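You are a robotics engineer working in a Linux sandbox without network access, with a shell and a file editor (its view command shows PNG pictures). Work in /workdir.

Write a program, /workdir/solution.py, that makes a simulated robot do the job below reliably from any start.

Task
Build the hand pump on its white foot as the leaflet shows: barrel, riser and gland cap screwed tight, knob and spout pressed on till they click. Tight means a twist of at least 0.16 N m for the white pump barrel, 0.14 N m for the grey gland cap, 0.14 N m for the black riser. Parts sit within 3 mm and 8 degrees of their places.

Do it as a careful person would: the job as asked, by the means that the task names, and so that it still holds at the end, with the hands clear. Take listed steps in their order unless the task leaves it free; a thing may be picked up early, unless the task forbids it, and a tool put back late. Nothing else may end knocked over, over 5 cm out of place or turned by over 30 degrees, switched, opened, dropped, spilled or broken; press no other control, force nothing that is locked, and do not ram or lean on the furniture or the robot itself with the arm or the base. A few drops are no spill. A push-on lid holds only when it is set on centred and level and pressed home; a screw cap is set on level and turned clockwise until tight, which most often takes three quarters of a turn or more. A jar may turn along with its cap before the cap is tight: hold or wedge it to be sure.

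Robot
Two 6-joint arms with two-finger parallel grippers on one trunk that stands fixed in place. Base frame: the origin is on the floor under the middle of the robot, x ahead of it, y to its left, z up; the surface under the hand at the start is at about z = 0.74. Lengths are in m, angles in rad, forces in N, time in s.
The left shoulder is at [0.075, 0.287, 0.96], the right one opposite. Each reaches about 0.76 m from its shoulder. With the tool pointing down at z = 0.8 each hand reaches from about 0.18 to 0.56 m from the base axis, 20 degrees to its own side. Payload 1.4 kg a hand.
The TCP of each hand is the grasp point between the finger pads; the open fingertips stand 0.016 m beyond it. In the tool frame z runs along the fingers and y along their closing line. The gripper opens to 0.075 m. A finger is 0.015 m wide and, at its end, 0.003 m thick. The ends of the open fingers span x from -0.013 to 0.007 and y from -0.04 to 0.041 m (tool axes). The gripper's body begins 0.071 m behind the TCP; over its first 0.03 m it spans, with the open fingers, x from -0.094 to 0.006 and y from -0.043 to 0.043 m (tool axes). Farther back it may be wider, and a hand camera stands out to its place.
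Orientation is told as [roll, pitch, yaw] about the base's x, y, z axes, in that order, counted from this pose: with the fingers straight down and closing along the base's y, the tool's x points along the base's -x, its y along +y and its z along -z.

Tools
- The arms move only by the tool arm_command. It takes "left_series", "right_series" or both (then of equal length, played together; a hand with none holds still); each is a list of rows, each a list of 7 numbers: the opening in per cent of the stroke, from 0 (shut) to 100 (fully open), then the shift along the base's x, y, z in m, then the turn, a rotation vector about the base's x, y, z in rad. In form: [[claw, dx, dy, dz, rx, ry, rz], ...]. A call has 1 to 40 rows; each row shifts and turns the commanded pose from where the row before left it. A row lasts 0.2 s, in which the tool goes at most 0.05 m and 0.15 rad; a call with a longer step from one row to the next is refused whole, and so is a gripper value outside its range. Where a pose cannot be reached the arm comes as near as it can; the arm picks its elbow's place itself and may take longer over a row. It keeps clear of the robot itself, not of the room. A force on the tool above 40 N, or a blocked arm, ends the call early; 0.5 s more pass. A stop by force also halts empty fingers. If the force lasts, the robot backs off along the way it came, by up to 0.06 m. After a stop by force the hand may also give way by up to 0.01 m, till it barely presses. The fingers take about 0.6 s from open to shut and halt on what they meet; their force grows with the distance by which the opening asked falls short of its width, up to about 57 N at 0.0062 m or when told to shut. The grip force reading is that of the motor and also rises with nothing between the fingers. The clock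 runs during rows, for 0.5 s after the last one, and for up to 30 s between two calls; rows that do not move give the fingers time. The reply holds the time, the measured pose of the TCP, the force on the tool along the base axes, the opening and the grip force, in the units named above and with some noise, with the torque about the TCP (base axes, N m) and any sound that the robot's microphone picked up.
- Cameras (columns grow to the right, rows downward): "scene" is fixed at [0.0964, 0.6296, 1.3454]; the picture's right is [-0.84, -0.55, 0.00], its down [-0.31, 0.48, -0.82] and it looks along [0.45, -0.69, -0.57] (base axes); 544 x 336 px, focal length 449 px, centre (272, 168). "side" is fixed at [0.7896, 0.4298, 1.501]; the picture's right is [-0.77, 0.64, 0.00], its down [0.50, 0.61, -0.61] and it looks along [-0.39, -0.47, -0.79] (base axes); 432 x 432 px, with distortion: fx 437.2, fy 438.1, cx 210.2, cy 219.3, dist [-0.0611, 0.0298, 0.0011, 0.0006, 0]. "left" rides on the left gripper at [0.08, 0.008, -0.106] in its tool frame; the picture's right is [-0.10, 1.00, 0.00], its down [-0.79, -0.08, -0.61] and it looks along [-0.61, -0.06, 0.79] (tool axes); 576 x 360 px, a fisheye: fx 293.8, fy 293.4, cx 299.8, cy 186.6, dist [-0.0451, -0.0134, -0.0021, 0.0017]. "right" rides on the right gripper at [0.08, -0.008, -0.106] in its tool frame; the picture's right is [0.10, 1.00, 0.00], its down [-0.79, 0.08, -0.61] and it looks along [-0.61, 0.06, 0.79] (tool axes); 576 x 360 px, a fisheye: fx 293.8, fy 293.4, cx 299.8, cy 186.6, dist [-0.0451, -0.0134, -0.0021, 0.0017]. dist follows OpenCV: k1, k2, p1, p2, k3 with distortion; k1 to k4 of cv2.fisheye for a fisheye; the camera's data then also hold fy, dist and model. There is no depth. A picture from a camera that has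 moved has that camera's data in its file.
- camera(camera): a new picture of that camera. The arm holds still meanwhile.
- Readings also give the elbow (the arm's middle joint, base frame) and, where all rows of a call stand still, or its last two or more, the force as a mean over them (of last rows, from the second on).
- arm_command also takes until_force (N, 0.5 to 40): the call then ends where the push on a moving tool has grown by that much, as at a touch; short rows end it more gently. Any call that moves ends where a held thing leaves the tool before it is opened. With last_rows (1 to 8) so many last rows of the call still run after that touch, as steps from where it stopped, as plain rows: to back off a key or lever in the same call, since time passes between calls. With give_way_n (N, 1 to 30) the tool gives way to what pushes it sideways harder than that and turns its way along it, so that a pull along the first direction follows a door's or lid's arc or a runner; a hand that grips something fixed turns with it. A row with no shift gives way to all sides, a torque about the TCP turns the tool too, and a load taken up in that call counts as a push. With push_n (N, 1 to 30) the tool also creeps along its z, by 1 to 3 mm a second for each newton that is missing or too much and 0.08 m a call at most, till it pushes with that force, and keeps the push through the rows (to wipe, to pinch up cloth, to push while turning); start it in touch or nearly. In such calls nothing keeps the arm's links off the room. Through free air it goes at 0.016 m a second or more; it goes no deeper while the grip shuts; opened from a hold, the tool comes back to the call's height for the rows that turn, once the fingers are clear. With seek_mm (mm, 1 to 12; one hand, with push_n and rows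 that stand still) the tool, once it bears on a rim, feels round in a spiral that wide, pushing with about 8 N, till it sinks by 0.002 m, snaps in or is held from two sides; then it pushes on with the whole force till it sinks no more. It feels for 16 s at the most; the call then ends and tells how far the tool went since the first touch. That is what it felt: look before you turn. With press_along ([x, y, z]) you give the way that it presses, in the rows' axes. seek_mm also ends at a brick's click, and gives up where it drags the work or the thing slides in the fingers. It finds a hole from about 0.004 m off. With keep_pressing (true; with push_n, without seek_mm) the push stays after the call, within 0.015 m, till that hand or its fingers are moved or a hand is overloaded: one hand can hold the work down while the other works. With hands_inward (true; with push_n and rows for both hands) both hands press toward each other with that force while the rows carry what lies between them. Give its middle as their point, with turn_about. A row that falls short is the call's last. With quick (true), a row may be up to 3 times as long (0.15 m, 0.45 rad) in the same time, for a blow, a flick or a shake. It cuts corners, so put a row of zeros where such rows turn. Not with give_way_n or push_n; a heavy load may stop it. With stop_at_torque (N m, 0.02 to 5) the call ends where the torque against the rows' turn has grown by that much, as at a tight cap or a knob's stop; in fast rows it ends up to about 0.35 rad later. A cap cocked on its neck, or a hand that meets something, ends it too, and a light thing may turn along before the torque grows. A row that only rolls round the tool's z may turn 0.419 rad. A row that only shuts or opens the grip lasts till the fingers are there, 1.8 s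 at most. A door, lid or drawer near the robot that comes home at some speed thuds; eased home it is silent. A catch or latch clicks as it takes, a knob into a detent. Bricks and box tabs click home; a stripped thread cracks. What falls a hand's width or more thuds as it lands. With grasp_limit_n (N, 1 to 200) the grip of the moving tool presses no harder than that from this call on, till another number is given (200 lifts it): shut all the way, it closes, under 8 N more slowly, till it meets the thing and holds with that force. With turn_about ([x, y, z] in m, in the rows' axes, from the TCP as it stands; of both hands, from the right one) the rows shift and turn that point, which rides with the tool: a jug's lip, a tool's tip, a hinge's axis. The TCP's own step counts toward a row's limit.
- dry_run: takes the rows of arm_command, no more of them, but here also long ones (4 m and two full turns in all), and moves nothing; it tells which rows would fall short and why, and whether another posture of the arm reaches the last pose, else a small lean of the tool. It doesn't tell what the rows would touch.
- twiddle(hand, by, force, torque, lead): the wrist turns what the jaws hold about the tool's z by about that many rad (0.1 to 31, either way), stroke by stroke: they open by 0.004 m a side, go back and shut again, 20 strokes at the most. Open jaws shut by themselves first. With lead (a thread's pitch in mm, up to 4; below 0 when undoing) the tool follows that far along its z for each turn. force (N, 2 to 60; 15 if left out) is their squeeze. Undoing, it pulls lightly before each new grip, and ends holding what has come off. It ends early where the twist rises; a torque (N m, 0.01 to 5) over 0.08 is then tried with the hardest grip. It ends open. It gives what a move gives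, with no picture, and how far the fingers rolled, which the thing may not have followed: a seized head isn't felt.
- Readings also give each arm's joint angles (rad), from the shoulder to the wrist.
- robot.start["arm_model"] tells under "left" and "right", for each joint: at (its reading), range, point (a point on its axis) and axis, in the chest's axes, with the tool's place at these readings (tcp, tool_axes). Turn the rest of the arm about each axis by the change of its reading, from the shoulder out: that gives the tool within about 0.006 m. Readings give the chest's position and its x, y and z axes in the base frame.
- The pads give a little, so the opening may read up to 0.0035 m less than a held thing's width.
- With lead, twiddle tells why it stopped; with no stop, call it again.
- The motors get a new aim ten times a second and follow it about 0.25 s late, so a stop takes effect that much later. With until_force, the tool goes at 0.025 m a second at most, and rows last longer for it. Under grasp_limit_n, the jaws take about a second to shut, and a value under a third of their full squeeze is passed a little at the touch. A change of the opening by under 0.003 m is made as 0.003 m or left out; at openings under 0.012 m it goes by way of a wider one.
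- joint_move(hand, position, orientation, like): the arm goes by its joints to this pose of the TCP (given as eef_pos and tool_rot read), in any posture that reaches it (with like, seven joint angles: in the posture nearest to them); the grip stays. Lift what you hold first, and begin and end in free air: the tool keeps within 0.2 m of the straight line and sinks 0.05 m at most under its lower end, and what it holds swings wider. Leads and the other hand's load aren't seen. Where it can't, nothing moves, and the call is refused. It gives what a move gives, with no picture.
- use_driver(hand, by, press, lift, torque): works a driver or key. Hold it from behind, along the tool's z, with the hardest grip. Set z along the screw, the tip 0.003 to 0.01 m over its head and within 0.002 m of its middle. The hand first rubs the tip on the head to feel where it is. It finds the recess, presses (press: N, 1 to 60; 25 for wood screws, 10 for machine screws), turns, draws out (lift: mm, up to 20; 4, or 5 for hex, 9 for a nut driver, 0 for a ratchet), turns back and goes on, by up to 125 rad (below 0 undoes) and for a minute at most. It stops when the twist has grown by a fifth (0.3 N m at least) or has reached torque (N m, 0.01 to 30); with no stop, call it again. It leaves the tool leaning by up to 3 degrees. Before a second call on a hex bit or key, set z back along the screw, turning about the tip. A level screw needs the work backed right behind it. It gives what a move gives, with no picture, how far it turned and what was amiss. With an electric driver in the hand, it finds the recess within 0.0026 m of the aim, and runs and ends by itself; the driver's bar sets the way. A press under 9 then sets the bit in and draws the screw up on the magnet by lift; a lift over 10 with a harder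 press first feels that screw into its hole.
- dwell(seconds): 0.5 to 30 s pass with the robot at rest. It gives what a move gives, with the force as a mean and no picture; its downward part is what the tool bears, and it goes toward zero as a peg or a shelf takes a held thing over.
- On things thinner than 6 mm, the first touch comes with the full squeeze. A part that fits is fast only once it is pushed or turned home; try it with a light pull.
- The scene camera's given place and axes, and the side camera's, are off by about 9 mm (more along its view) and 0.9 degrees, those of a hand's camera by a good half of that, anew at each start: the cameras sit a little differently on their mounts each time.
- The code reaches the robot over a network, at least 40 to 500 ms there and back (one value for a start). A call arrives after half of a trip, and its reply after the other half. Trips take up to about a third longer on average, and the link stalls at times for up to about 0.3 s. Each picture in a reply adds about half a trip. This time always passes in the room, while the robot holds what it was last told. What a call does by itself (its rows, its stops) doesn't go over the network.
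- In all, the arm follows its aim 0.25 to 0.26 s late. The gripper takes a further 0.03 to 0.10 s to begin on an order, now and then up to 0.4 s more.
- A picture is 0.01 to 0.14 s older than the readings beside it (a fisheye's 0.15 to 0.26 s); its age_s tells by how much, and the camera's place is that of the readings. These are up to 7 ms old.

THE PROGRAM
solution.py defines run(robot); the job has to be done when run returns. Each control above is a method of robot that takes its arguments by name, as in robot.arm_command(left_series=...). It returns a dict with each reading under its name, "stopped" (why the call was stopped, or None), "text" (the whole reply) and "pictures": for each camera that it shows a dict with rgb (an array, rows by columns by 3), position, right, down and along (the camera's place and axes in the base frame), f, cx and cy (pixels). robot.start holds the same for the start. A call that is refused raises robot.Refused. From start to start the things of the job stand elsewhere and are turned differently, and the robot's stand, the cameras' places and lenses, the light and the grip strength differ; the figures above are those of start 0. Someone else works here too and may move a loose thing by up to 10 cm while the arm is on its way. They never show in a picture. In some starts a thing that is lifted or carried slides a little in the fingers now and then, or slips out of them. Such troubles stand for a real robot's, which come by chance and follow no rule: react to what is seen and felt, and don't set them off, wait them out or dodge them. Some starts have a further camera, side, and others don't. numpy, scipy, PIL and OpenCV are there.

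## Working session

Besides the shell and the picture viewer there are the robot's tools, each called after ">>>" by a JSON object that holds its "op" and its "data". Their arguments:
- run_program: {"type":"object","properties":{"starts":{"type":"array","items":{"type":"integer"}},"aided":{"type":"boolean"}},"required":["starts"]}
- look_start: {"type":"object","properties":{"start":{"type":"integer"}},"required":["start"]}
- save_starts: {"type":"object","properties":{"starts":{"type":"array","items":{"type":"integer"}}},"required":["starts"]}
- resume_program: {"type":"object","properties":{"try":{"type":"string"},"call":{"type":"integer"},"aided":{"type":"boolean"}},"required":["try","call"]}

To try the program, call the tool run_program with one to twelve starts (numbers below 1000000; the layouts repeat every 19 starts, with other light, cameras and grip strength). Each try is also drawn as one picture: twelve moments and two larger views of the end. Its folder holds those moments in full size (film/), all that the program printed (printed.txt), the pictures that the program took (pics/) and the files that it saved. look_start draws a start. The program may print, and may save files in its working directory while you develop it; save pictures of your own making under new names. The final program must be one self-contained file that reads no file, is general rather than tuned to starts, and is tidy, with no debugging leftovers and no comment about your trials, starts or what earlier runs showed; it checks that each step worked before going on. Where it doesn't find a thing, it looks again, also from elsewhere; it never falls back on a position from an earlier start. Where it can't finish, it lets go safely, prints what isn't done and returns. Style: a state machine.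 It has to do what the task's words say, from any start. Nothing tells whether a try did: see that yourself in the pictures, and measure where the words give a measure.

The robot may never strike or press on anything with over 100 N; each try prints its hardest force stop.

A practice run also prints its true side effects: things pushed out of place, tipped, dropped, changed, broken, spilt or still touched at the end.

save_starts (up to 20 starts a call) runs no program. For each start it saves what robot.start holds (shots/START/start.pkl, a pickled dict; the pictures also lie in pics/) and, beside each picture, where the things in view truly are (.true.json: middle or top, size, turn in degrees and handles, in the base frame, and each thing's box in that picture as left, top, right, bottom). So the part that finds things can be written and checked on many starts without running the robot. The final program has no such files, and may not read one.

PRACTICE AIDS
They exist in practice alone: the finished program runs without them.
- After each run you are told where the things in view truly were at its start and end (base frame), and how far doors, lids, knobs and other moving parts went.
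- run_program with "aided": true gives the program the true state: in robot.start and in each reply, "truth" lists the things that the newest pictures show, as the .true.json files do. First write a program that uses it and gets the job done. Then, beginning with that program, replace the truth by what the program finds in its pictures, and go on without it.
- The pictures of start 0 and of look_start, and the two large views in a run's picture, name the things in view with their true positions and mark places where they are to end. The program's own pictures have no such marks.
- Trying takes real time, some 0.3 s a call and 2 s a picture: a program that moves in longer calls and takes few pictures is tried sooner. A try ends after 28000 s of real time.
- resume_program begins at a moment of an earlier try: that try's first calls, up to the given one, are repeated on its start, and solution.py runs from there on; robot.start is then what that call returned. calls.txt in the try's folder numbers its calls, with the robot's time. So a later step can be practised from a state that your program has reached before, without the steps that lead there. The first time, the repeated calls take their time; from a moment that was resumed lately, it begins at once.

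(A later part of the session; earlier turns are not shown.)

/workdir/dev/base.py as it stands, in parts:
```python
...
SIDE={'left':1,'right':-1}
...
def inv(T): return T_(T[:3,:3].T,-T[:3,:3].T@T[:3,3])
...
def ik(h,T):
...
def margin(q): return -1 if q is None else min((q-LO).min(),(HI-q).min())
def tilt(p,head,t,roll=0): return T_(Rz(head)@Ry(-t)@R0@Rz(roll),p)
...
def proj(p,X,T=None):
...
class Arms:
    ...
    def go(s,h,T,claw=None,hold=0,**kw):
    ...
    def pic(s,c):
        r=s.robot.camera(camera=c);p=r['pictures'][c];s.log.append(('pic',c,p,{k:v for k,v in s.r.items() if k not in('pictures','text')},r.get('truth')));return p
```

>>> {"op": "run_program", "data": {"starts": [0]}}

```text
start 0: the program ran to its end; ended at 137 s after 117 calls; force stops 0; side effects: none; picture: runs/003_start0/film.png
truly, at the start (base frame, m): green strainer middle [0.4, 0.004, 0.751], turned -174.0 degrees; red inlet valve middle [0.641, -0.006, 0.751], turned 86.0 degrees; yellow outlet valve middle [0.353, -0.081, 0.751], turned 117.0 degrees; pump plunger middle [0.505, 0.302, 0.782], turned 104.0 degrees; white pump barrel middle [0.611, 0.179, 0.764], turned 178.0 degrees; black riser middle [0.603, 0.107, 0.757], turned 15.0 degrees; grey gland cap middle [0.37, 0.091, 0.749], turned 141.0 degrees; blue pump knob middle [0.383, 0.243, 0.753], turned 179.0 degrees; swivel spout middle [0.399, -0.29, 0.748], turned 17.0 degrees; black dust cap middle [0.405, -0.365, 0.75], turned -90.0 degrees; round charger middle [0.485, -0.37, 0.757], turned -90.0 degrees; red blade fuse middle [0.385, -0.447, 0.754], turned -90.0 degrees; battery voltmeter middle [0.56, -0.37, 0.754], turned -90.0 degrees; blue blade fuse middle [0.385, -0.495, 0.754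], turned -90.0 degrees
truly, at the end (base frame, m): green strainer middle [0.4, 0.004, 0.751], turned -174.0 degrees; red inlet valve middle [0.641, -0.006, 0.751], turned 86.0 degrees; yellow outlet valve middle [0.353, -0.081, 0.751], turned 117.0 degrees; pump plunger middle [0.505, 0.302, 0.782], turned 104.0 degrees; white pump barrel middle [0.611, 0.179, 0.764], turned 178.0 degrees; black riser middle [0.603, 0.107, 0.757], turned 15.0 degrees; grey gland cap middle [0.37, 0.091, 0.749], turned 141.0 degrees; blue pump knob middle [0.383, 0.243, 0.753], turned 179.0 degrees; swivel spout middle [0.399, -0.29, 0.748], turned 17.0 degrees; black dust cap middle [0.405, -0.365, 0.75], turned -90.0 degrees; round charger middle [0.485, -0.37, 0.757], turned -90.0 degrees; red blade fuse middle [0.385, -0.447, 0.754], turned -90.0 degrees; leaflet middle [0.791, 0.027, 0.873], turned -92.0 degrees; blue blade fuse middle [0.385, -0.495, 0.754], turned -90.0 degrees; battery voltmeter middle [0.56, -0.37, 0.754], turned -90.0 degrees; orange blade fuse middle [0.385, -0.543, 0.754], turned -90.0 degrees
-2.1, 0.4, -1.0] [-0.01, -0.01, -0.06]
4 1.616 [ 0.0006  0.0076  0.0042  0.0024 -0.0082 -0.0065] [-0.1, -1.0, 0.4] [0.01, 0.02, -0.06]
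4 1.636 [ 0.0002  0.0077  0.0038  0.0032 -0.0104 -0.0069] [-0.2, 1.3, -0.2] [-0.02, 0.03, -0.03]
4 1.656 [ 0.0001  0.0082  0.0021  0.005  -0.0095 -0.0069] [-0.3, -0.6, -0.5] [0.0, -0.01, -0.05]
4 1.676 [ 0.0009  0.0079  0.0033  0.0038 -0.01   -0.0062] [0.2, -0.5, -0.3] [0.0, 0.02, -0.01]
4 1.666 [ 0.0016  0.0071  0.0046  0.0021 -0.0007 -0.0073] [0.9, -0.9, -0.5] [0.03, 0.0, -0.04]
4 1.656 [ 0.0011  0.007   0.0043  0.0026  0.0081 -0.0061] [0.0, -0.1, -0.4] [0.02, -0.01, 0.02]
4 1.646 [ 0.0002  0.0077  0.0019  0.0051  0.0108 -0.0051] [-0.4, -1.4, 0.0] [0.06, 0.03, 0.0]
4 1.636 [ 0.0004  0.007   0.0038  0.0027  0.0119 -0.005 ] [0.3, -0.7, 0.1] [0.07, 0.02, 0.02]
4 1.626 [-0.0009  0.0073  0.0025  0.0032  0.0081 -0.0062] [1.1, -0.1, 0.2] [0.04, 0.0, 0.01]
4 1.616 [ 0.0006  0.0063  0.0053  0.0012  0.011  -0.0049] [0.5, -0.6, 0.5] [0.03, -0.01, -0.02]
4 1.596 [ 0.0014  0.0064  0.0049  0.001   0.0143 -0.0059] [-0.2, -0.3, -0.6] [0.01, -0.04, 0.0]
4 1.576 [ 0.0022  0.0066  0.0054 -0.0002  0.0178 -0.0053] [-0.6, -0.2, -0.6] [0.02, -0.03, 0.0]
4 1.596 [ 0.0013  0.0064  0.0046  0.0009 -0.0007 -0.006 ] [1.1, 0.4, -0.6] [-0.01, -0.01, -0.03]
5 0.055 [ 0.0006  0.006   0.0048  0.001  -0.0014 -0.0109] [0.5, -1.0, 0.2] [0.03, 0.03, -0.01]
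5 0.075 [ 0.0011  0.0055  0.0062 -0.0001 -0.0001 -0.0115] [-0.6, -0.7, -0.3] [0.03, -0.03, 0.0]
5 0.095 [ 0.002   0.0056  0.0058 -0.0004  0.0005 -0.0101] [0.3, 0.2, 0.4] [0.0, 0.02, 0.01]
5 0.115 [ 0.001   0.0068  0.0043  0.0011 -0.0006 -0.011 ] [0.2, -0.5, -0.8] [0.03, 0.01, 0.0]
5 0.105 [ 0.0017  0.0068  0.0039  0.0015 -0.0003 -0.0004] [0.7, -0.5, -0.4] [0.02, 0.01, 0.01]
5 0.095 [ 0.0003  0.007   0.0036  0.0016 -0.0011  0.0084] [1.1, 0.5, -0.2] [-0.03, 0.02, 0.02]
5 0.085 [0.0024 0.0071 0.0033 0.002  0.001  0.0185] [0.5, 0.4, -0.3] [-0.03, 0.06, 0.0]
5 0.075 [ 0.0014  0.0058  0.0056 -0.0007 -0.0003  0.016 ] [0.2, 0.7, 0.0] [-0.02, -0.02, 0.01]
5 0.065 [ 0.0004  0.0051  0.0059  0.0001 -0.0017  0.0152] [1.0, 0.3, 0.2] [-0.01, 0.04, 0.0]
5 0.055 [ 0.0012  0.0065  0.0034  0.0026 -0.0001  0.0161] [-1.0, 0.0, -0.5] [0.0, -0.01, 0.01]
5 0.035 [ 0.0012  0.0053  0.0056  0.0009 -0.0005  0.0162] [-0.2, -1.0, -0.4] [-0.03, 0.05, 0.03]
5 0.015 [0.0021 0.0062 0.0029 0.0028 0.0006 0.013 ] [1.7, -1.0, 0.5] [-0.01, 0.04, 0.01]
5 0.035 [ 0.0024  0.006   0.0035  0.0024  0.0008 -0.0068] [0.0, -0.2, -0.3] [0.0, 0.05, -0.04]
```

```bash
cd /workdir; head -58 runs/003_start0/printed.txt | cut -c1-120; ls runs/003_start0/pics/*.png | xargs -n1 basename | tr '\n' ' '; cat > mont.py <<'E'
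import sys,cv2,numpy as np,glob,os
# mont.py out cols scale rot files...
out,cols,sc,rot=sys.argv[1],int(sys.argv[2]),float(sys.argv[3]),int(sys.argv[4]);ims=[]
for f in sys.argv[5:]:
    im=cv2.imread(f)
    if rot and ('left' in f or 'right' in f): im=im[::-1,::-1]
    im=cv2.resize(im,(int(576*sc),int(360*sc)),interpolation=cv2.INTER_CUBIC if sc>1 else cv2.INTER_AREA);cv2.putText(im,os.path.basename(f)[:-4],(5,18),0,.6,(0,255,255),1);ims.append(im)
while len(ims)%cols: ims.append(ims[0]*0)
cv2.imwrite(out,np.vstack([np.hstack(ims[i:i+cols]) for i in range(0,len(ims),cols)]))
E
python3 mont.py v/a.png 4 0.85 1 $(ls runs/003_start0/pics/*.png | tail -n +5)
```

```text
[ 0.3167  0.1664  2.0101  0.3306  0.9242 -0.6859]
[ 0.4284  0.2152  2.1356 -0.0913  0.9056 -0.47  ]
0 0.402 [-0.003  -0.0228 -0.0116  0.015  -0.0105 -0.0117] [1.1, 0.1, 0.2] [-0.01, 0.03, -0.06]
0 0.412 [-0.0104 -0.0223 -0.0124  0.0153 -0.008  -0.0097] [0.8, 0.2, 0.6] [-0.01, 0.02, -0.02]
0 0.422 [-0.0105 -0.0225 -0.0109  0.0139 -0.0101 -0.0097] [0.0, 0.0, 0.8] [0.02, 0.03, -0.03]
0 0.432 [-0.0101 -0.0209 -0.0131  0.0166 -0.0083 -0.0086] [-0.4, 0.7, 1.7] [0.01, 0.01, -0.02]
0 0.427 [-0.005  -0.0209 -0.0124  0.0159 -0.0072 -0.0084] [-0.1, 0.3, 0.1] [-0.03, 0.03, -0.04]
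0 0.422 [-0.0024 -0.0221 -0.0107  0.0154 -0.01   -0.0096] [1.2, -0.1, 0.8] [0.01, 0.03, -0.03]
0 0.417 [ 0.0008 -0.0218 -0.0096  0.014  -0.0079 -0.0094] [-0.8, -0.2, 1.1] [0.01, 0.05, -0.04]
0 0.412 [ 0.0044 -0.0223 -0.0084  0.0133 -0.0076 -0.009 ] [-0.6, 0.8, 0.6] [0.0, 0.05, -0.01]
0 0.407 [ 0.0088 -0.0218 -0.0088  0.0142 -0.008  -0.0095] [-0.6, -0.1, 1.1] [-0.01, 0.02, -0.01]
0 0.402 [ 0.0052 -0.0221 -0.0058  0.0085 -0.0096 -0.0091] [1.4, -0.6, 1.1] [-0.01, 0.04, 0.01]
0 0.392 [ 0.0072 -0.0212 -0.0057  0.0075 -0.0077 -0.0092] [-2.0, -0.5, 0.3] [0.01, 0.01, -0.02]
0 0.382 [ 0.0069 -0.0214 -0.005   0.007  -0.0084 -0.0102] [-1.8, 0.9, 1.3] [-0.02, 0.02, -0.01]
0 0.392 [ 0.0004 -0.0219 -0.0036  0.0062 -0.007  -0.0082] [-1.7, 0.8, 0.3] [0.01, 0.01, -0.02]
1 0.679 [-0.0009 -0.023  -0.0031  0.0047 -0.0079 -0.0091] [-0.7, 0.5, -0.5] [0.0, 0.0, -0.02]
1 0.689 [-0.001  -0.0254 -0.002   0.0039 -0.0088 -0.0098] [-1.0, 0.8, 1.0] [-0.01, -0.01, -0.02]
1 0.699 [-0.0013 -0.0284 -0.003   0.005  -0.0091 -0.01  ] [-1.4, 0.6, 1.0] [-0.02, -0.01, 0.02]
1 0.709 [-0.001  -0.0279 -0.005   0.0065 -0.0082 -0.0095] [0.0, 0.0, 0.5] [0.0, 0.01, 0.0]
1 0.704 [-0.0012 -0.0229 -0.0045  0.0061 -0.0083 -0.0097] [0.0, 1.0, 0.0] [-0.01, -0.02, -0.01]
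1 0.699 [-0.0009 -0.0182 -0.0042  0.006  -0.0081 -0.0095] [-2.1, 1.6, 0.4] [0.02, 0.0, -0.04]
1 0.694 [-0.0015 -0.0133 -0.0047  0.0067 -0.0084 -0.0083] [0.3, -0.3, 0.5] [0.01, 0.01, 0.0]
1 0.689 [-0.0002 -0.0082 -0.0054  0.0072 -0.0067 -0.0088] [0.0, -0.7, 0.1] [0.0, 0.04, -0.02]
1 0.684 [-0.0013 -0.0031 -0.0054  0.0072 -0.0094 -0.0098] [1.2, 0.1, 0.5] [0.03, 0.03, -0.01]
1 0.679 [-0.001   0.0013 -0.0044  0.0068 -0.0092 -0.0095] [0.0, 0.2, -0.2] [0.04, 0.02, -0.02]
1 0.669 [-0.0011  0.0092 -0.0034  0.0068 -0.0092 -0.0096] [-0.2, 0.1, 0.5] [0.02, -0.02, 0.0]
1 0.659 [-0.0018  0.019  -0.0048  0.0084 -0.0096 -0.0102] [1.2, 0.1, -0.2] [0.0, 0.03, -0.02]
1 0.669 [-0.0011  0.009  -0.0039  0.0075 -0.0092 -0.0096] [1.2, -1.0, 0.0] [-0.02, 0.03, -0.03]
2 1.412 [-0.0019  0.0086 -0.0124  0.0064 -0.0097 -0.0103] [1.6, -0.9, 1.3] [0.03, 0.04, -0.06]
2 1.422 [ 0.0008  0.0086 -0.0083  0.0033 -0.0076 -0.0095] [2.3, -1.9, 1.1] [0.01, 0.02, -0.06]
2 1.432 [-0.0002  0.0098 -0.0056  0.0054 -0.0084 -0.0067] [2.9, -1.7, 0.2] [0.0, 0.0, -0.04]
2 1.442 [-0.0016  0.0098 -0.0151  0.0069 -0.0092 -0.0079] [2.9, -0.5, -0.5] [-0.05, 0.01, -0.03]
2 1.437 [-0.0009  0.0096 -0.0096  0.0067 -0.0088 -0.0073] [0.3, -0.6, -0.9] [-0.01, 0.0, -0.03]
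2 1.432 [-0.0004  0.0082 -0.002   0.0034 -0.0085 -0.0069] [1.9, -1.1, 0.0] [-0.01, 0.01, -0.03]
2 1.427 [-0.0007  0.0096 -0.0001  0.0071 -0.0087 -0.0071] [0.8, 0.7, -0.6] [-0.02, 0.02, -0.04]
2 1.422 [-0.0001  0.0091  0.0052  0.0063 -0.0074 -0.0083] [1.2, -1.2, -0.2] [0.0, 0.02, -0.04]
2 1.417 [-0.0003  0.009   0.0105  0.0062 -0.0075 -0.0084] [0.1, -0.2, -1.1] [0.01, -0.01, 0.02]
2 1.412 [ 0.0001  0.0086  0.016   0.005  -0.0082 -0.0065] [-0.5, -0.8, 0.2] [0.02, 0.03, -0.03]
2 1.402 [ 0.0005  0.0081  0.026   0.0036 -0.0059 -0.0062] [-0.4, -0.1, 0.0] [0.02, 0.03, -0.02]
2 1.392 [-0.0013  0.0074  0.0179  0.0014 -0.0083 -0.0081] [-1.5, 0.6, -0.2] [0.0, 0.01, -0.01]
2 1.402 [-0.0009  0.0076  0.0071  0.0019 -0.0081 -0.0077] [1.6, -0.6, -0.8] [0.01, 0.01, -0.01]
3 0.48 [-0.001   0.0071  0.008  -0.0184 -0.0082 -0.0078] [0.4, -0.8, -0.1] [-0.01, 0.0, -0.05]
3 0.5 [ 0.0001  0.0097  0.0034 -0.0234 -0.0079 -0.0066] [1.5, -0.6, 0.3] [0.01, -0.05, -0.02]
3 0.52 [-0.0009  0.0085  0.0051 -0.014  -0.0093 -0.007 ] [1.1, -0.2, -0.9] [0.0, -0.03, 0.01]
3 0.54 [ 0.0002  0.0074  0.0068 -0.0235 -0.0076 -0.0067] [1.0, -1.2, -0.7] [-0.03, -0.04, 0.01]
3 0.53 [-0.0009  0.0079  0.0057 -0.0109 -0.0097 -0.0067] [-1.1, 0.0, 0.2] [0.0, -0.04, -0.03]
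3 0.52 [-0.0001  0.0075  0.0062 -0.002  -0.0072 -0.006 ] [0.6, -0.2, -0.4] [0.01, 0.01, -0.04]
3 0.51 [ 0.0003  0.0078  0.0052  0.0086 -0.008  -0.0074] [1.0, 0.3, -0.4] [-0.01, 0.03, -0.03]
3 0.5 [-0.0004  0.008   0.0059  0.0137 -0.0073 -0.0064] [1.0, -0.4, -1.2] [0.0, 0.02, 0.0]
3 0.49 [ 0.0004  0.0075  0.0062  0.0209 -0.0073 -0.0066] [0.0, 1.2, -0.7] [-0.01, 0.03, -0.03]
3 0.48 [ 0.0004  0.0078  0.0054  0.0155 -0.0063 -0.0061] [1.6, -0.4, 0.1] [0.04, 0.02, -0.05]
3 0.46 [ 0.0008  0.0068  0.0059  0.024  -0.0057 -0.0059] [-0.2, -0.1, 0.0] [0.02, 0.04, -0.06]
3 0.44 [ 0.0006  0.0085  0.0031  0.024  -0.0072 -0.0065] [-0.5, 0.2, -0.1] [0.02, 0.04, -0.03]
3 0.46 [ 0.0011  0.0069  0.0067  0.0001 -0.0069 -0.0061] [-2.1, 0.4, -1.0] [-0.01, -0.01, -0.06]
4 1.616 [ 0.0006  0.0076  0.0042  0.0024 -0.0082 -0.0065] [-0.1, -1.0, 0.4] [0.01, 0.02, -0.06]
4 1.636 [ 0.0002  0.0077  0.0038  0.0032 -0.0104 -0.0069] [-0.2, 1.3, -0.2] [-0.02, 0.03, -0.03]
4 1.656 [ 0.0001  0.0082  0.0021  0.005  -0.0095 -0.0069] [-0.3, -0.6, -0.5] [0.0, -0.01, -0.05]
4 1.676 [ 0.0009  0.0079  0.0033  0.0038 -0.01   -0.0062] [0.2, -0.5, -0.3] [0.0, 0.02, -0.01]
000_left.png 000_right.png 000_scene.png 000_side.png 003_left.png 006_left.png 008_left.png 010_left.png 013_left.png 015_left.png 017_left.png 020_left.png 022_left.png 024_left.png 027_left.png 029_left.png 033_right.png 035_right.png 038_right.png 041_right.png 044_right.png 045_left.png 
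```

View /workdir/v/a.png

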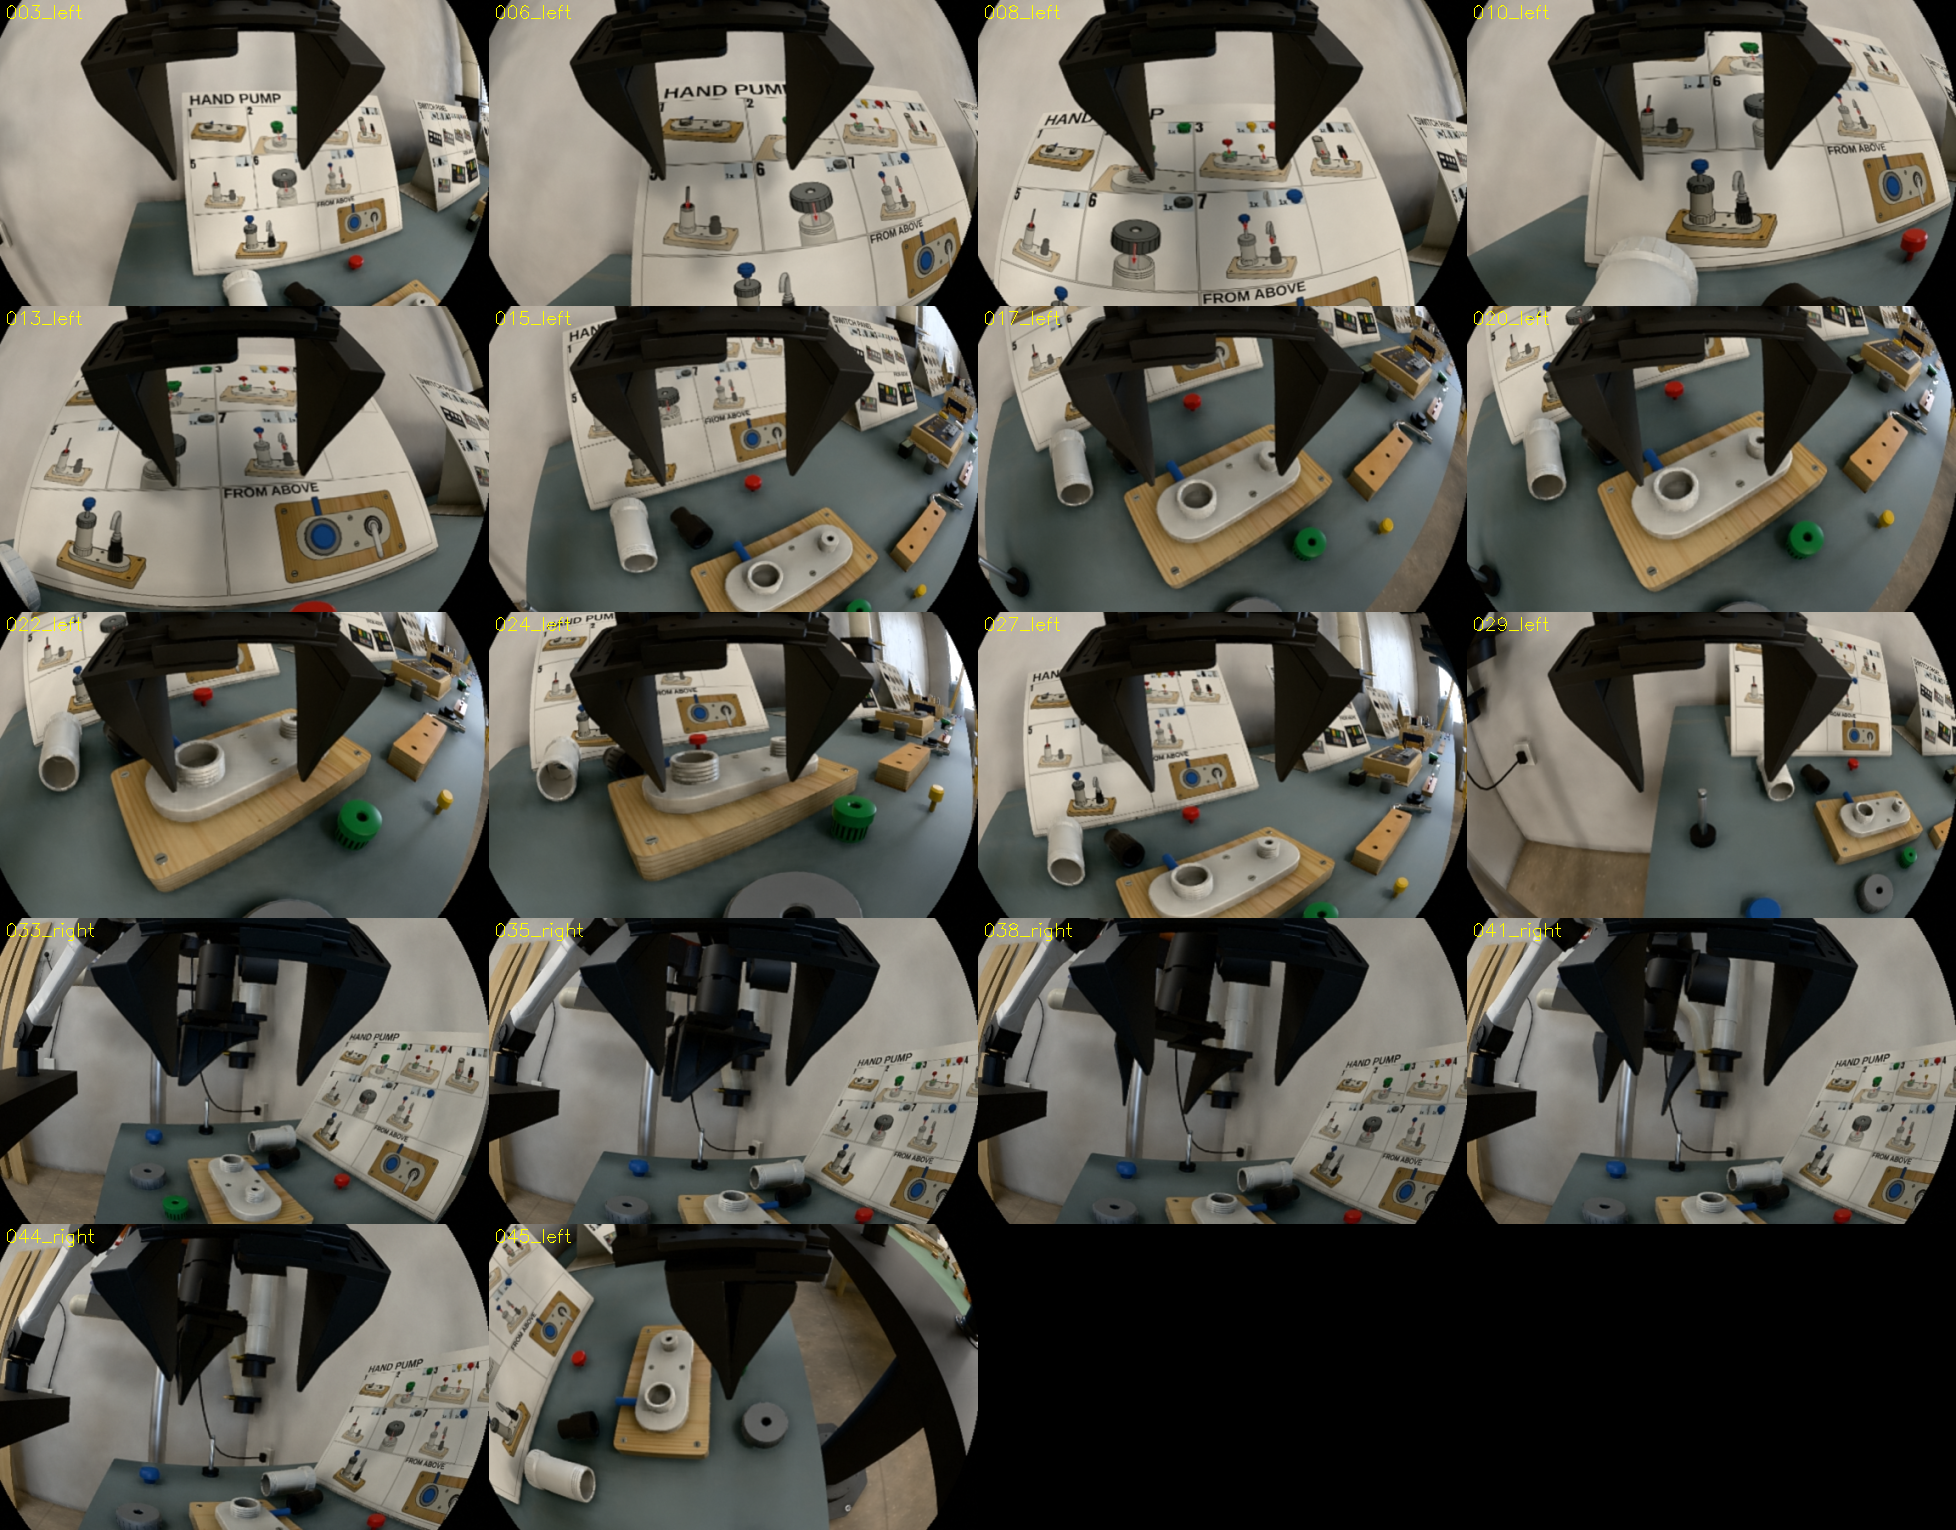

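```bash
cd /workdir; cat > crop.py <<'E'
import sys,cv2,numpy as np
# crop.py out cols scale  file:l,t,r,b (coords in the 180-rotated picture)
out,cols,sc=sys.argv[1],int(sys.argv[2]),float(sys.argv[3]);ims=[]
for a in sys.argv[4:]:
    f,b=a.split(':');l,t,r,b=map(int,b.split(','));im=cv2.imread(f)
    if 'left' in f or 'right' in f: im=im[::-1,::-1]
    im=(255*(im/255.)**0.75).astype(np.uint8)
    ims.append(cv2.resize(im[t:b,l:r],None,fx=sc,fy=sc,interpolation=cv2.INTER_CUBIC))
H=max(i.shape[0] for i in ims);W=max(i.shape[1] for i in ims)
ims=[cv2.copyMakeBorder(i,0,H-i.shape[0],0,W-i.shape[1],0) for i in ims]
while len(ims)%cols: ims.append(ims[0]*0)
cv2.imwrite(out,np.vstack([np.hstack(ims[i:i+cols]) for i in range(0,len(ims),cols)]))
E
P=runs/003_start0/pics; python3 crop.py v/a.png 2 3.2 $P/008_left.png:220,130,480,340 $P/013_left.png:280,150,540,360 $P/010_left.png:150,110,410,320 $P/022_left.png:120,110,380,320
```

```text
(no output)
```

View /workdir/v/a.png

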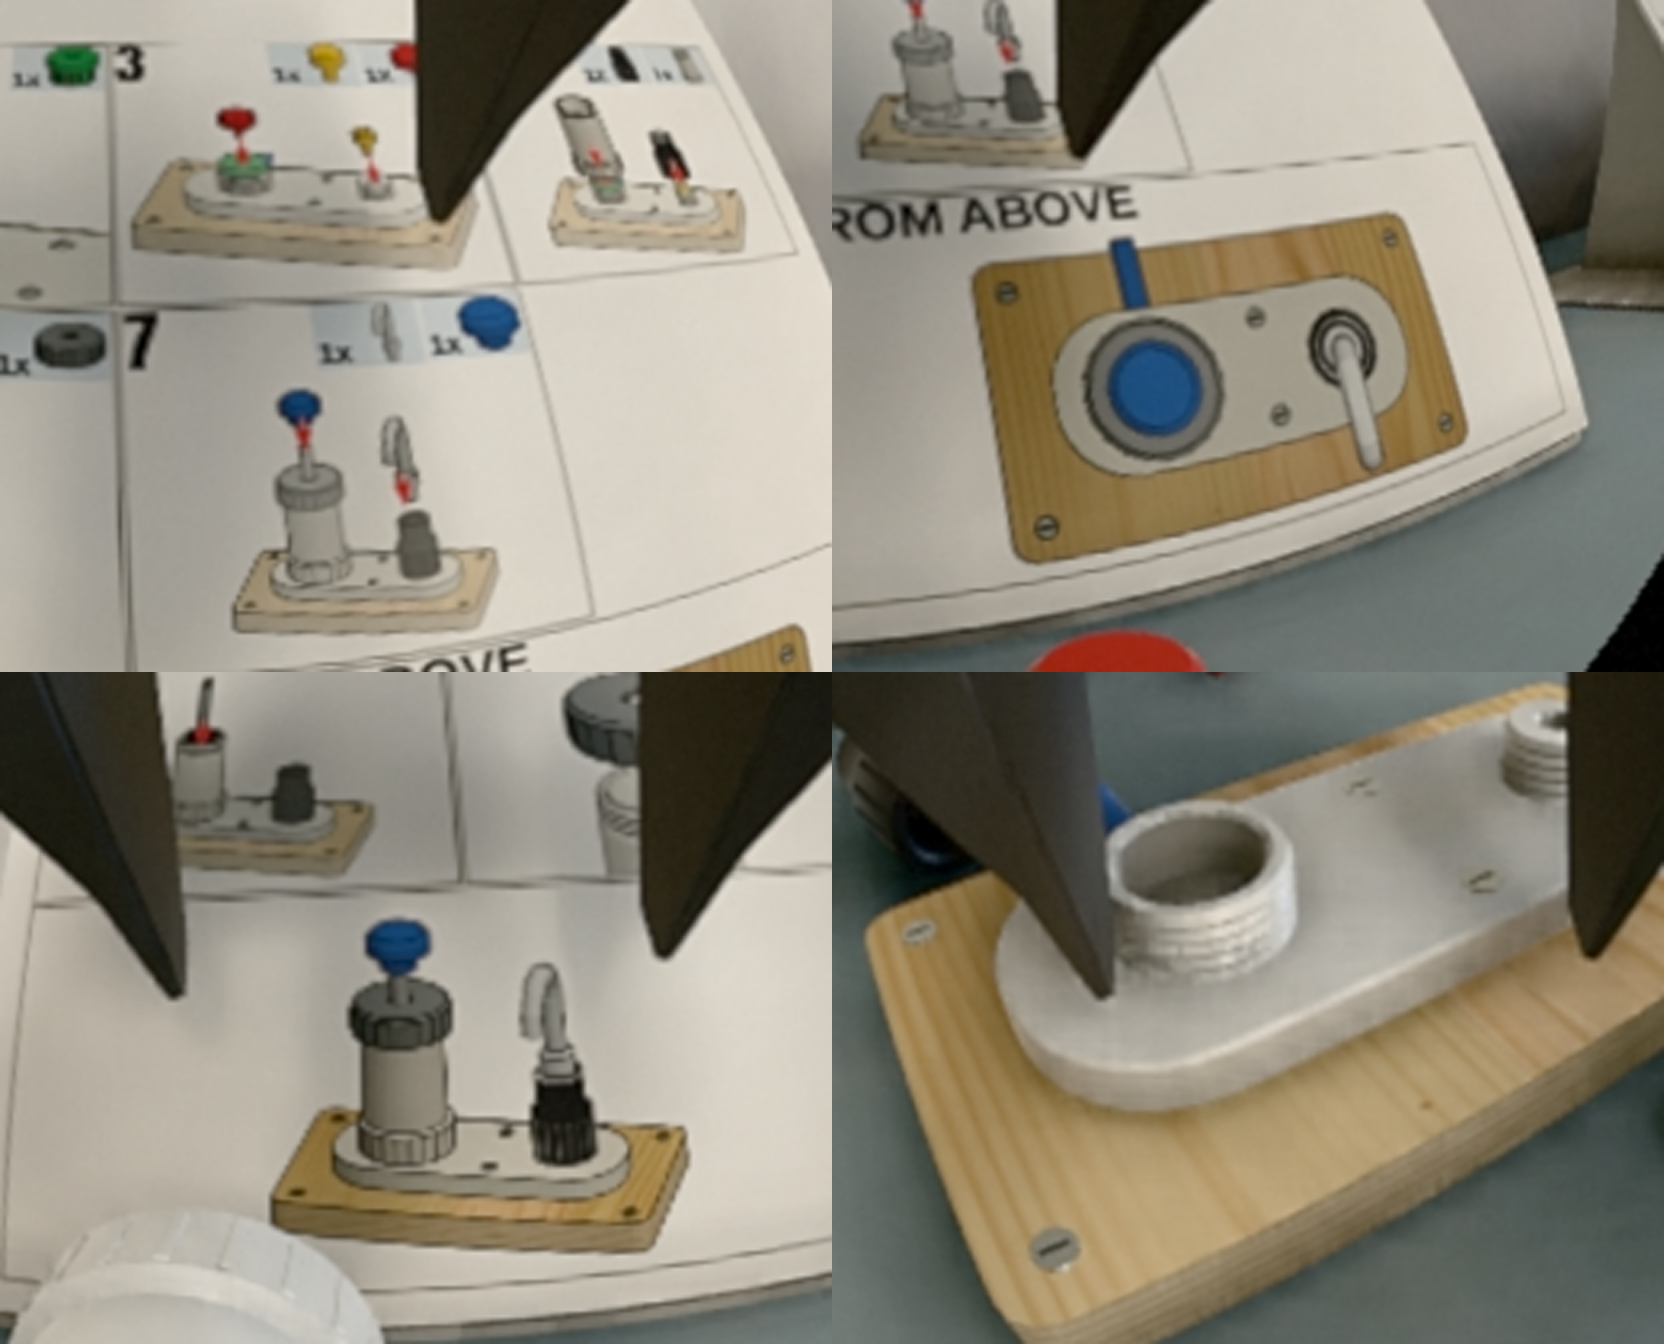

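```bash
cd /workdir; cat > solution.py <<'E'
import sys;sys.path.insert(0,'/workdir/dev')
from base import *
D=np.radians
def run(robot):
    A=Arms(robot);rng=np.random.default_rng(1)
    tr={t['name']:t for t in robot.start['truth']}
    k=tr['green strainer']['centre'][0]
    foot={0.4:(.49,.02),0.442:(.61,-.04),0.675:(.47,-.16),0.468:(.59,.11)}[k]
    foot=np.array([*foot,.77])
    home={h:tilt([.25,.36*SIDE[h],.97],0,0) for h in SIDE}
    for h in SIDE: A.go(h,home[h])
    for h in SIDE:
        n=0
        while n<22:
            t=D(rng.uniform(-5,50));head=np.arctan2(foot[1]-.3*SIDE[h],foot[0]-.06)+D(rng.uniform(-50,50))
            p=foot+[rng.uniform(-.25,.05),rng.uniform(-.25,.25),0];p[2]=rng.uniform(.865,.98)
            T=tilt(p,head,t,D(rng.uniform(-15,15)))
            if margin(ik(h,T))<.06 or p[0]<.3: continue
            c=(inv(T)@[*foot,1])[:3]-[.08,0,-.106];a=np.arctan2(c[0],c[2])+D(37.6);b=np.arctan2(c[1],np.hypot(c[0],c[2]))
            if not(D(8)<a<D(24) and abs(b)<D(35)): continue
            A.go(h,T,hold=1,claw=[100,100,100,50,0][n%5]);A.pic(h);n+=1
            if n%8==0: A.pic('scene')
        A.go(h,home[h],claw=100)
    if k==0.4 or k==0.468:
      for name,o in tr.items():
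        if name not in ["green strainer","red inlet valve","yellow outlet valve","pump plunger","white pump barrel","black riser","grey gland cap","blue pump knob","swivel spout"]: continue
        c=np.array(o['centre']);h='left' if c[1]>0 else 'right';got=0
        for t,dh in [(5,0),(20,0),(38,25),(38,-25),(48,0)]:
            p=c.copy();p[2]=max(.82,o['foot_top_z'][1]+.035);head=np.arctan2(c[1]-.3*SIDE[h],c[0]-.06)+D(dh)
            p[:2]-=(t/45*.03)*np.array([np.cos(head),np.sin(head)])
            T=tilt(p,head,D(t))
            if margin(ik(h,T))<.04: continue
            cam=(T@[.08,0,-.106,1])[:3]
            if name!='pump plunger' and np.linalg.norm((cam-tr['pump plunger']['centre'])[:2])<.05: continue
            U=T.copy();U[2,3]=.88
            if margin(ik(h,U))<.02: continue
            A.go(h,U);A.go(h,T,hold=1);A.pic(h);A.go(h,U)
        A.go(h,home[h])
    pickle.dump(A.log,open('log.pkl','wb'))
E
```

```text
(no output)
```

>>> {"op": "run_program", "data": {"starts": [0,1,4,8], "aided": true}}

```text
start 0: the program ran to its end; ended at 313 s after 253 calls; force stops 0; side effects: none; picture: runs/004_start0/film.png
truly, at the start (base frame, m): green strainer middle [0.4, 0.004, 0.751], turned -174.0 degrees; red inlet valve middle [0.641, -0.006, 0.751], turned 86.0 degrees; yellow outlet valve middle [0.353, -0.081, 0.751], turned 117.0 degrees; pump plunger middle [0.505, 0.302, 0.782], turned 104.0 degrees; white pump barrel middle [0.611, 0.179, 0.764], turned 178.0 degrees; black riser middle [0.603, 0.107, 0.757], turned 15.0 degrees; grey gland cap middle [0.37, 0.091, 0.749], turned 141.0 degrees; blue pump knob middle [0.383, 0.243, 0.753], turned 179.0 degrees; swivel spout middle [0.399, -0.29, 0.748], turned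 17.0 degrees; black dust cap middle [0.405, -0.365, 0.75], turned -90.0 degrees; round charger middle [0.485, -0.37, 0.757], turned -90.0 degrees; red blade fuse middle [0.385, -0.447, 0.754], turned -90.0 degrees; battery voltmeter middle [0.56, -0.37, 0.754], turned -90.0 degrees; blue blade fuse middle [0.385, -0.495, 0.754], turned -90.0 degrees
truly, at the end (base frame, m): green strainer middle [0.4, 0.004, 0.751], turned -174.0 degrees; red inlet valve middle [0.641, -0.006, 0.751], turned 86.0 degrees; yellow outlet valve middle [0.353, -0.081, 0.751], turned 117.0 degrees; pump plunger middle [0.505, 0.302, 0.782], turned 104.0 degrees; white pump barrel middle [0.611, 0.179, 0.764], turned 178.0 degrees; black riser middle [0.603, 0.107, 0.757], turned 15.0 degrees; grey gland cap middle [0.37, 0.091, 0.749], turned 141.0 degrees; blue pump knob middle [0.436, 0.201, 0.753], turned -175.0 degrees; swivel spout middle [0.399, -0.29, 0.748], turned 17.0 degrees; red blade fuse middle [0.385, -0.447, 0.754], turned -90.0 degrees; black dust cap middle [0.405, -0.365, 0.75], turned -90.0 degrees; blue blade fuse middle [0.385, -0.495, 0.754], turned -90.0 degrees; orange blade fuse middle [0.385, -0.543, 0.754], turned -90.0 degrees; round charger middle [0.485, -0.37, 0.757], turned -90.0 degrees; battery voltmeter middle [0.56, -0.37, 0.754], turned -90.0 degrees; switch panel fascia middle [0.52, -0.58, 0.782], turned -90.0 degrees

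start 1: the program ran to its end; ended at 310 s after 257 calls; force stops 0; side effects: none; picture: runs/004_start1/film.png
truly, at the start (base frame, m): green strainer middle [0.468, 0.392, 0.751], turned -128.0 degrees; red inlet valve middle [0.42, -0.138, 0.751], turned 165.0 degrees; yellow outlet valve middle [0.438, 0.038, 0.751], turned 149.0 degrees; pump plunger middle [0.573, 0.293, 0.782], turned -99.0 degrees; white pump barrel middle [0.731, 0.104, 0.764], turned -118.0 degrees; black riser middle [0.603, -0.034, 0.757], turned -84.0 degrees; grey gland cap middle [0.472, 0.313, 0.749], turned -79.0 degrees; blue pump knob middle [0.471, 0.174, 0.753], turned -28.0 degrees; swivel spout middle [0.485, 0.121, 0.748], turned 32.0 degrees; blue blade fuse middle [0.485, -0.395, 0.754], turned -90.0 degrees; red blade fuse middle [0.485, -0.347, 0.754], turned -90.0 degrees; orange blade fuse middle [0.485, -0.443, 0.754], turned -90.0 degrees; black dust cap middle [0.505, -0.265, 0.75], turned -90.0 degrees; round charger middle [0.585, -0.27, 0.757], turned -90.0 degrees; switch panel fascia middle [0.62, -0.48, 0.782], turned -90.0 degrees; battery voltmeter middle [0.66, -0.27, 0.754], turned -90.0 degrees
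truly, at the end (base frame, m): green strainer middle [0.468, 0.392, 0.751], turned -128.0 degrees; red inlet valve middle [0.42, -0.138, 0.751], turned 165.0 degrees; yellow outlet valve middle [0.438, 0.038, 0.751], turned 149.0 degrees; pump plunger middle [0.573, 0.293, 0.782], turned -99.0 degrees; white pump barrel middle [0.731, 0.104, 0.764], turned -118.0 degrees; black riser middle [0.603, -0.034, 0.757], turned -84.0 degrees; grey gland cap middle [0.472, 0.313, 0.749], turned -79.0 degrees; blue pump knob middle [0.471, 0.174, 0.753], turned -28.0 degrees; swivel spout middle [0.485, 0.121, 0.748], turned 32.0 degrees; red blade fuse middle [0.485, -0.347, 0.754], turned -90.0 degrees; blue blade fuse middle [0.485, -0.395, 0.754], turned -90.0 degrees; orange blade fuse middle [0.485, -0.443, 0.754], turned -90.0 degrees; black dust cap middle [0.505, -0.265, 0.75], turned -90.0 degrees; round charger middle [0.585, -0.27, 0.757], turned -90.0 degrees; switch panel fascia middle [0.62, -0.48, 0.782], turned -90.0 degrees

start 4: the program ran to its end; ended at 154 s after 96 calls; force stops 0; side effects: none; picture: runs/004_start4/film.png
truly, at the start (base frame, m): green strainer middle [0.442, -0.293, 0.751], turned -146.0 degrees; red inlet valve middle [0.443, 0.001, 0.751], turned -95.0 degrees; yellow outlet valve middle [0.498, 0.075, 0.751], turned -94.0 degrees; pump plunger middle [0.565, 0.147, 0.782], turned 143.0 degrees; white pump barrel middle [0.745, 0.23, 0.764], turned 174.0 degrees; black riser middle [0.433, -0.195, 0.757], turned 48.0 degrees; grey gland cap middle [0.452, -0.058, 0.749], turned 177.0 degrees; blue pump knob middle [0.498, 0.158, 0.753], turned 85.0 degrees; swivel spout middle [0.508, -0.305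, 0.748], turned -54.0 degrees; red blade fuse middle [0.485, -0.497, 0.754], turned -90.0 degrees; blue blade fuse middle [0.485, -0.545, 0.754], turned -90.0 degrees; orange blade fuse middle [0.485, -0.593, 0.754], turned -90.0 degrees; black dust cap middle [0.505, -0.415, 0.75], turned -90.0 degrees; round charger middle [0.585, -0.42, 0.757], turned -90.0 degrees; switch panel fascia middle [0.62, -0.63, 0.782], turned -90.0 degrees
truly, at the end (base frame, m): green strainer middle [0.442, -0.293, 0.751], turned -146.0 degrees; red inlet valve middle [0.443, 0.001, 0.751], turned -95.0 degrees; yellow outlet valve middle [0.498, 0.075, 0.751], turned -94.0 degrees; pump plunger middle [0.565, 0.147, 0.782], turned 143.0 degrees; white pump barrel middle [0.745, 0.23, 0.764], turned 174.0 degrees; black riser middle [0.433, -0.195, 0.757], turned 48.0 degrees; grey gland cap middle [0.452, -0.058, 0.749], turned 177.0 degrees; blue pump knob middle [0.498, 0.158, 0.753], turned 85.0 degrees; swivel spout middle [0.508, -0.305, 0.748], turned -54.0 degrees; black dust cap middle [0.505, -0.415, 0.75], turned -90.0 degrees; orange blade fuse middle [0.485, -0.593, 0.754], turned -90.0 degrees; round charger middle [0.585, -0.42, 0.757], turned -90.0 degrees

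start 8: the program ran to its end; ended at 130 s after 96 calls; force stops 0; side effects: none; picture: runs/004_start8/film.png
truly, at the start (base frame, m): green strainer middle [0.675, -0.072, 0.751], turned -156.0 degrees; red inlet valve middle [0.404, -0.047, 0.751], turned -62.0 degrees; yellow outlet valve middle [0.47, -0.305, 0.751], turned 154.0 degrees; pump plunger middle [0.342, -0.099, 0.782], turned 72.0 degrees; white pump barrel middle [0.561, -0.219, 0.764], turned -54.0 degrees; black riser middle [0.399, -0.293, 0.757], turned -45.0 degrees; grey gland cap middle [0.566, 0.104, 0.749], turned 116.0 degrees; blue pump knob middle [0.588, -0.048, 0.753], turned -118.0 degrees; swivel spout middle [0.377, -0.387, 0.748], turned -29.0 degrees; round charger middle [0.187, -0.428, 0.757], turned -135.0 degrees; black dust cap middle [0.134, -0.368, 0.75], turned -135.0 degrees; battery voltmeter middle [0.24, -0.481, 0.754], turned -135.0 degrees
truly, at the end (base frame, m): green strainer middle [0.675, -0.072, 0.751], turned -156.0 degrees; red inlet valve middle [0.404, -0.047, 0.751], turned -62.0 degrees; yellow outlet valve middle [0.47, -0.305, 0.751], turned 154.0 degrees; pump plunger middle [0.342, -0.099, 0.782], turned 72.0 degrees; white pump barrel middle [0.561, -0.219, 0.764], turned -54.0 degrees; black riser middle [0.399, -0.293, 0.757], turned -45.0 degrees; grey gland cap middle [0.566, 0.104, 0.749], turned 116.0 degrees; blue pump knob middle [0.588, -0.048, 0.753], turned -118.0 degrees; swivel spout middle [0.377, -0.387, 0.748], turned -29.0 degrees; round charger middle [0.187, -0.428, 0.757], turned -135.0 degrees; battery voltmeter middle [0.24, -0.481, 0.754], turned -135.0 degrees; black dust cap middle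 [0.134, -0.368, 0.75], turned -135.0 degrees; switch panel fascia middle [0.064, -0.601, 0.782], turned -135.0 degrees; leaflet middle [0.268, -0.763, 0.873], turned -135.0 degrees
```

```bash
cd /workdir; ls runs; cat runs/00[4-7]*/printed.txt | cut -c1-250
```

```text
002_start0
003_start0
004_start0
004_start1
004_start4
004_start8
```

```bash
cd /workdir; cat > t2.py <<'E'
import sys;sys.path.insert(0,'dev')
from base import *
names=["green strainer","red inlet valve","yellow outlet valve","pump plunger","white pump barrel","black riser","grey gland cap","blue pump knob","swivel spout"]
best={n:[] for n in names}
for run in ['004_start0','004_start1']:
    L=pickle.load(open(f'runs/{run}/log.pkl','rb'))
    for e in L:
        if e[0]=='pic' and e[1]!='scene':
            p=e[2]
            for t in e[4]:
                if t['name'] in best:
                    d=np.linalg.norm(t['centre']-p['position']);uv=proj(p,t['centre'])
                    if 200<uv[0]<400 and 45<uv[1]<250: best[t['name']].append((d,p,uv,t))
rows=[]
for n in names:
    r=[]
    for d,p,uv,t in sorted(best[n],key=lambda x:x[0])[:7]:
        s=max(t['size'])*294/d*.75+14
        M=np.array([[-s/110,0,uv[0]+s],[0,-s/110,uv[1]+s]])
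        im=cv2.warpAffine(p['rgb'][...,::-1],M,(220,220),flags=cv2.WARP_INVERSE_MAP|cv2.INTER_CUBIC)
        r.append((255*(im/255.)**.7).astype(np.uint8))
    while len(r)<7:r.append(r[0]*0)
    rows.append(np.hstack(r))
cv2.imwrite('v/a.png',np.vstack(rows))
E
python3 t2.py
```

```text
(no output)
```

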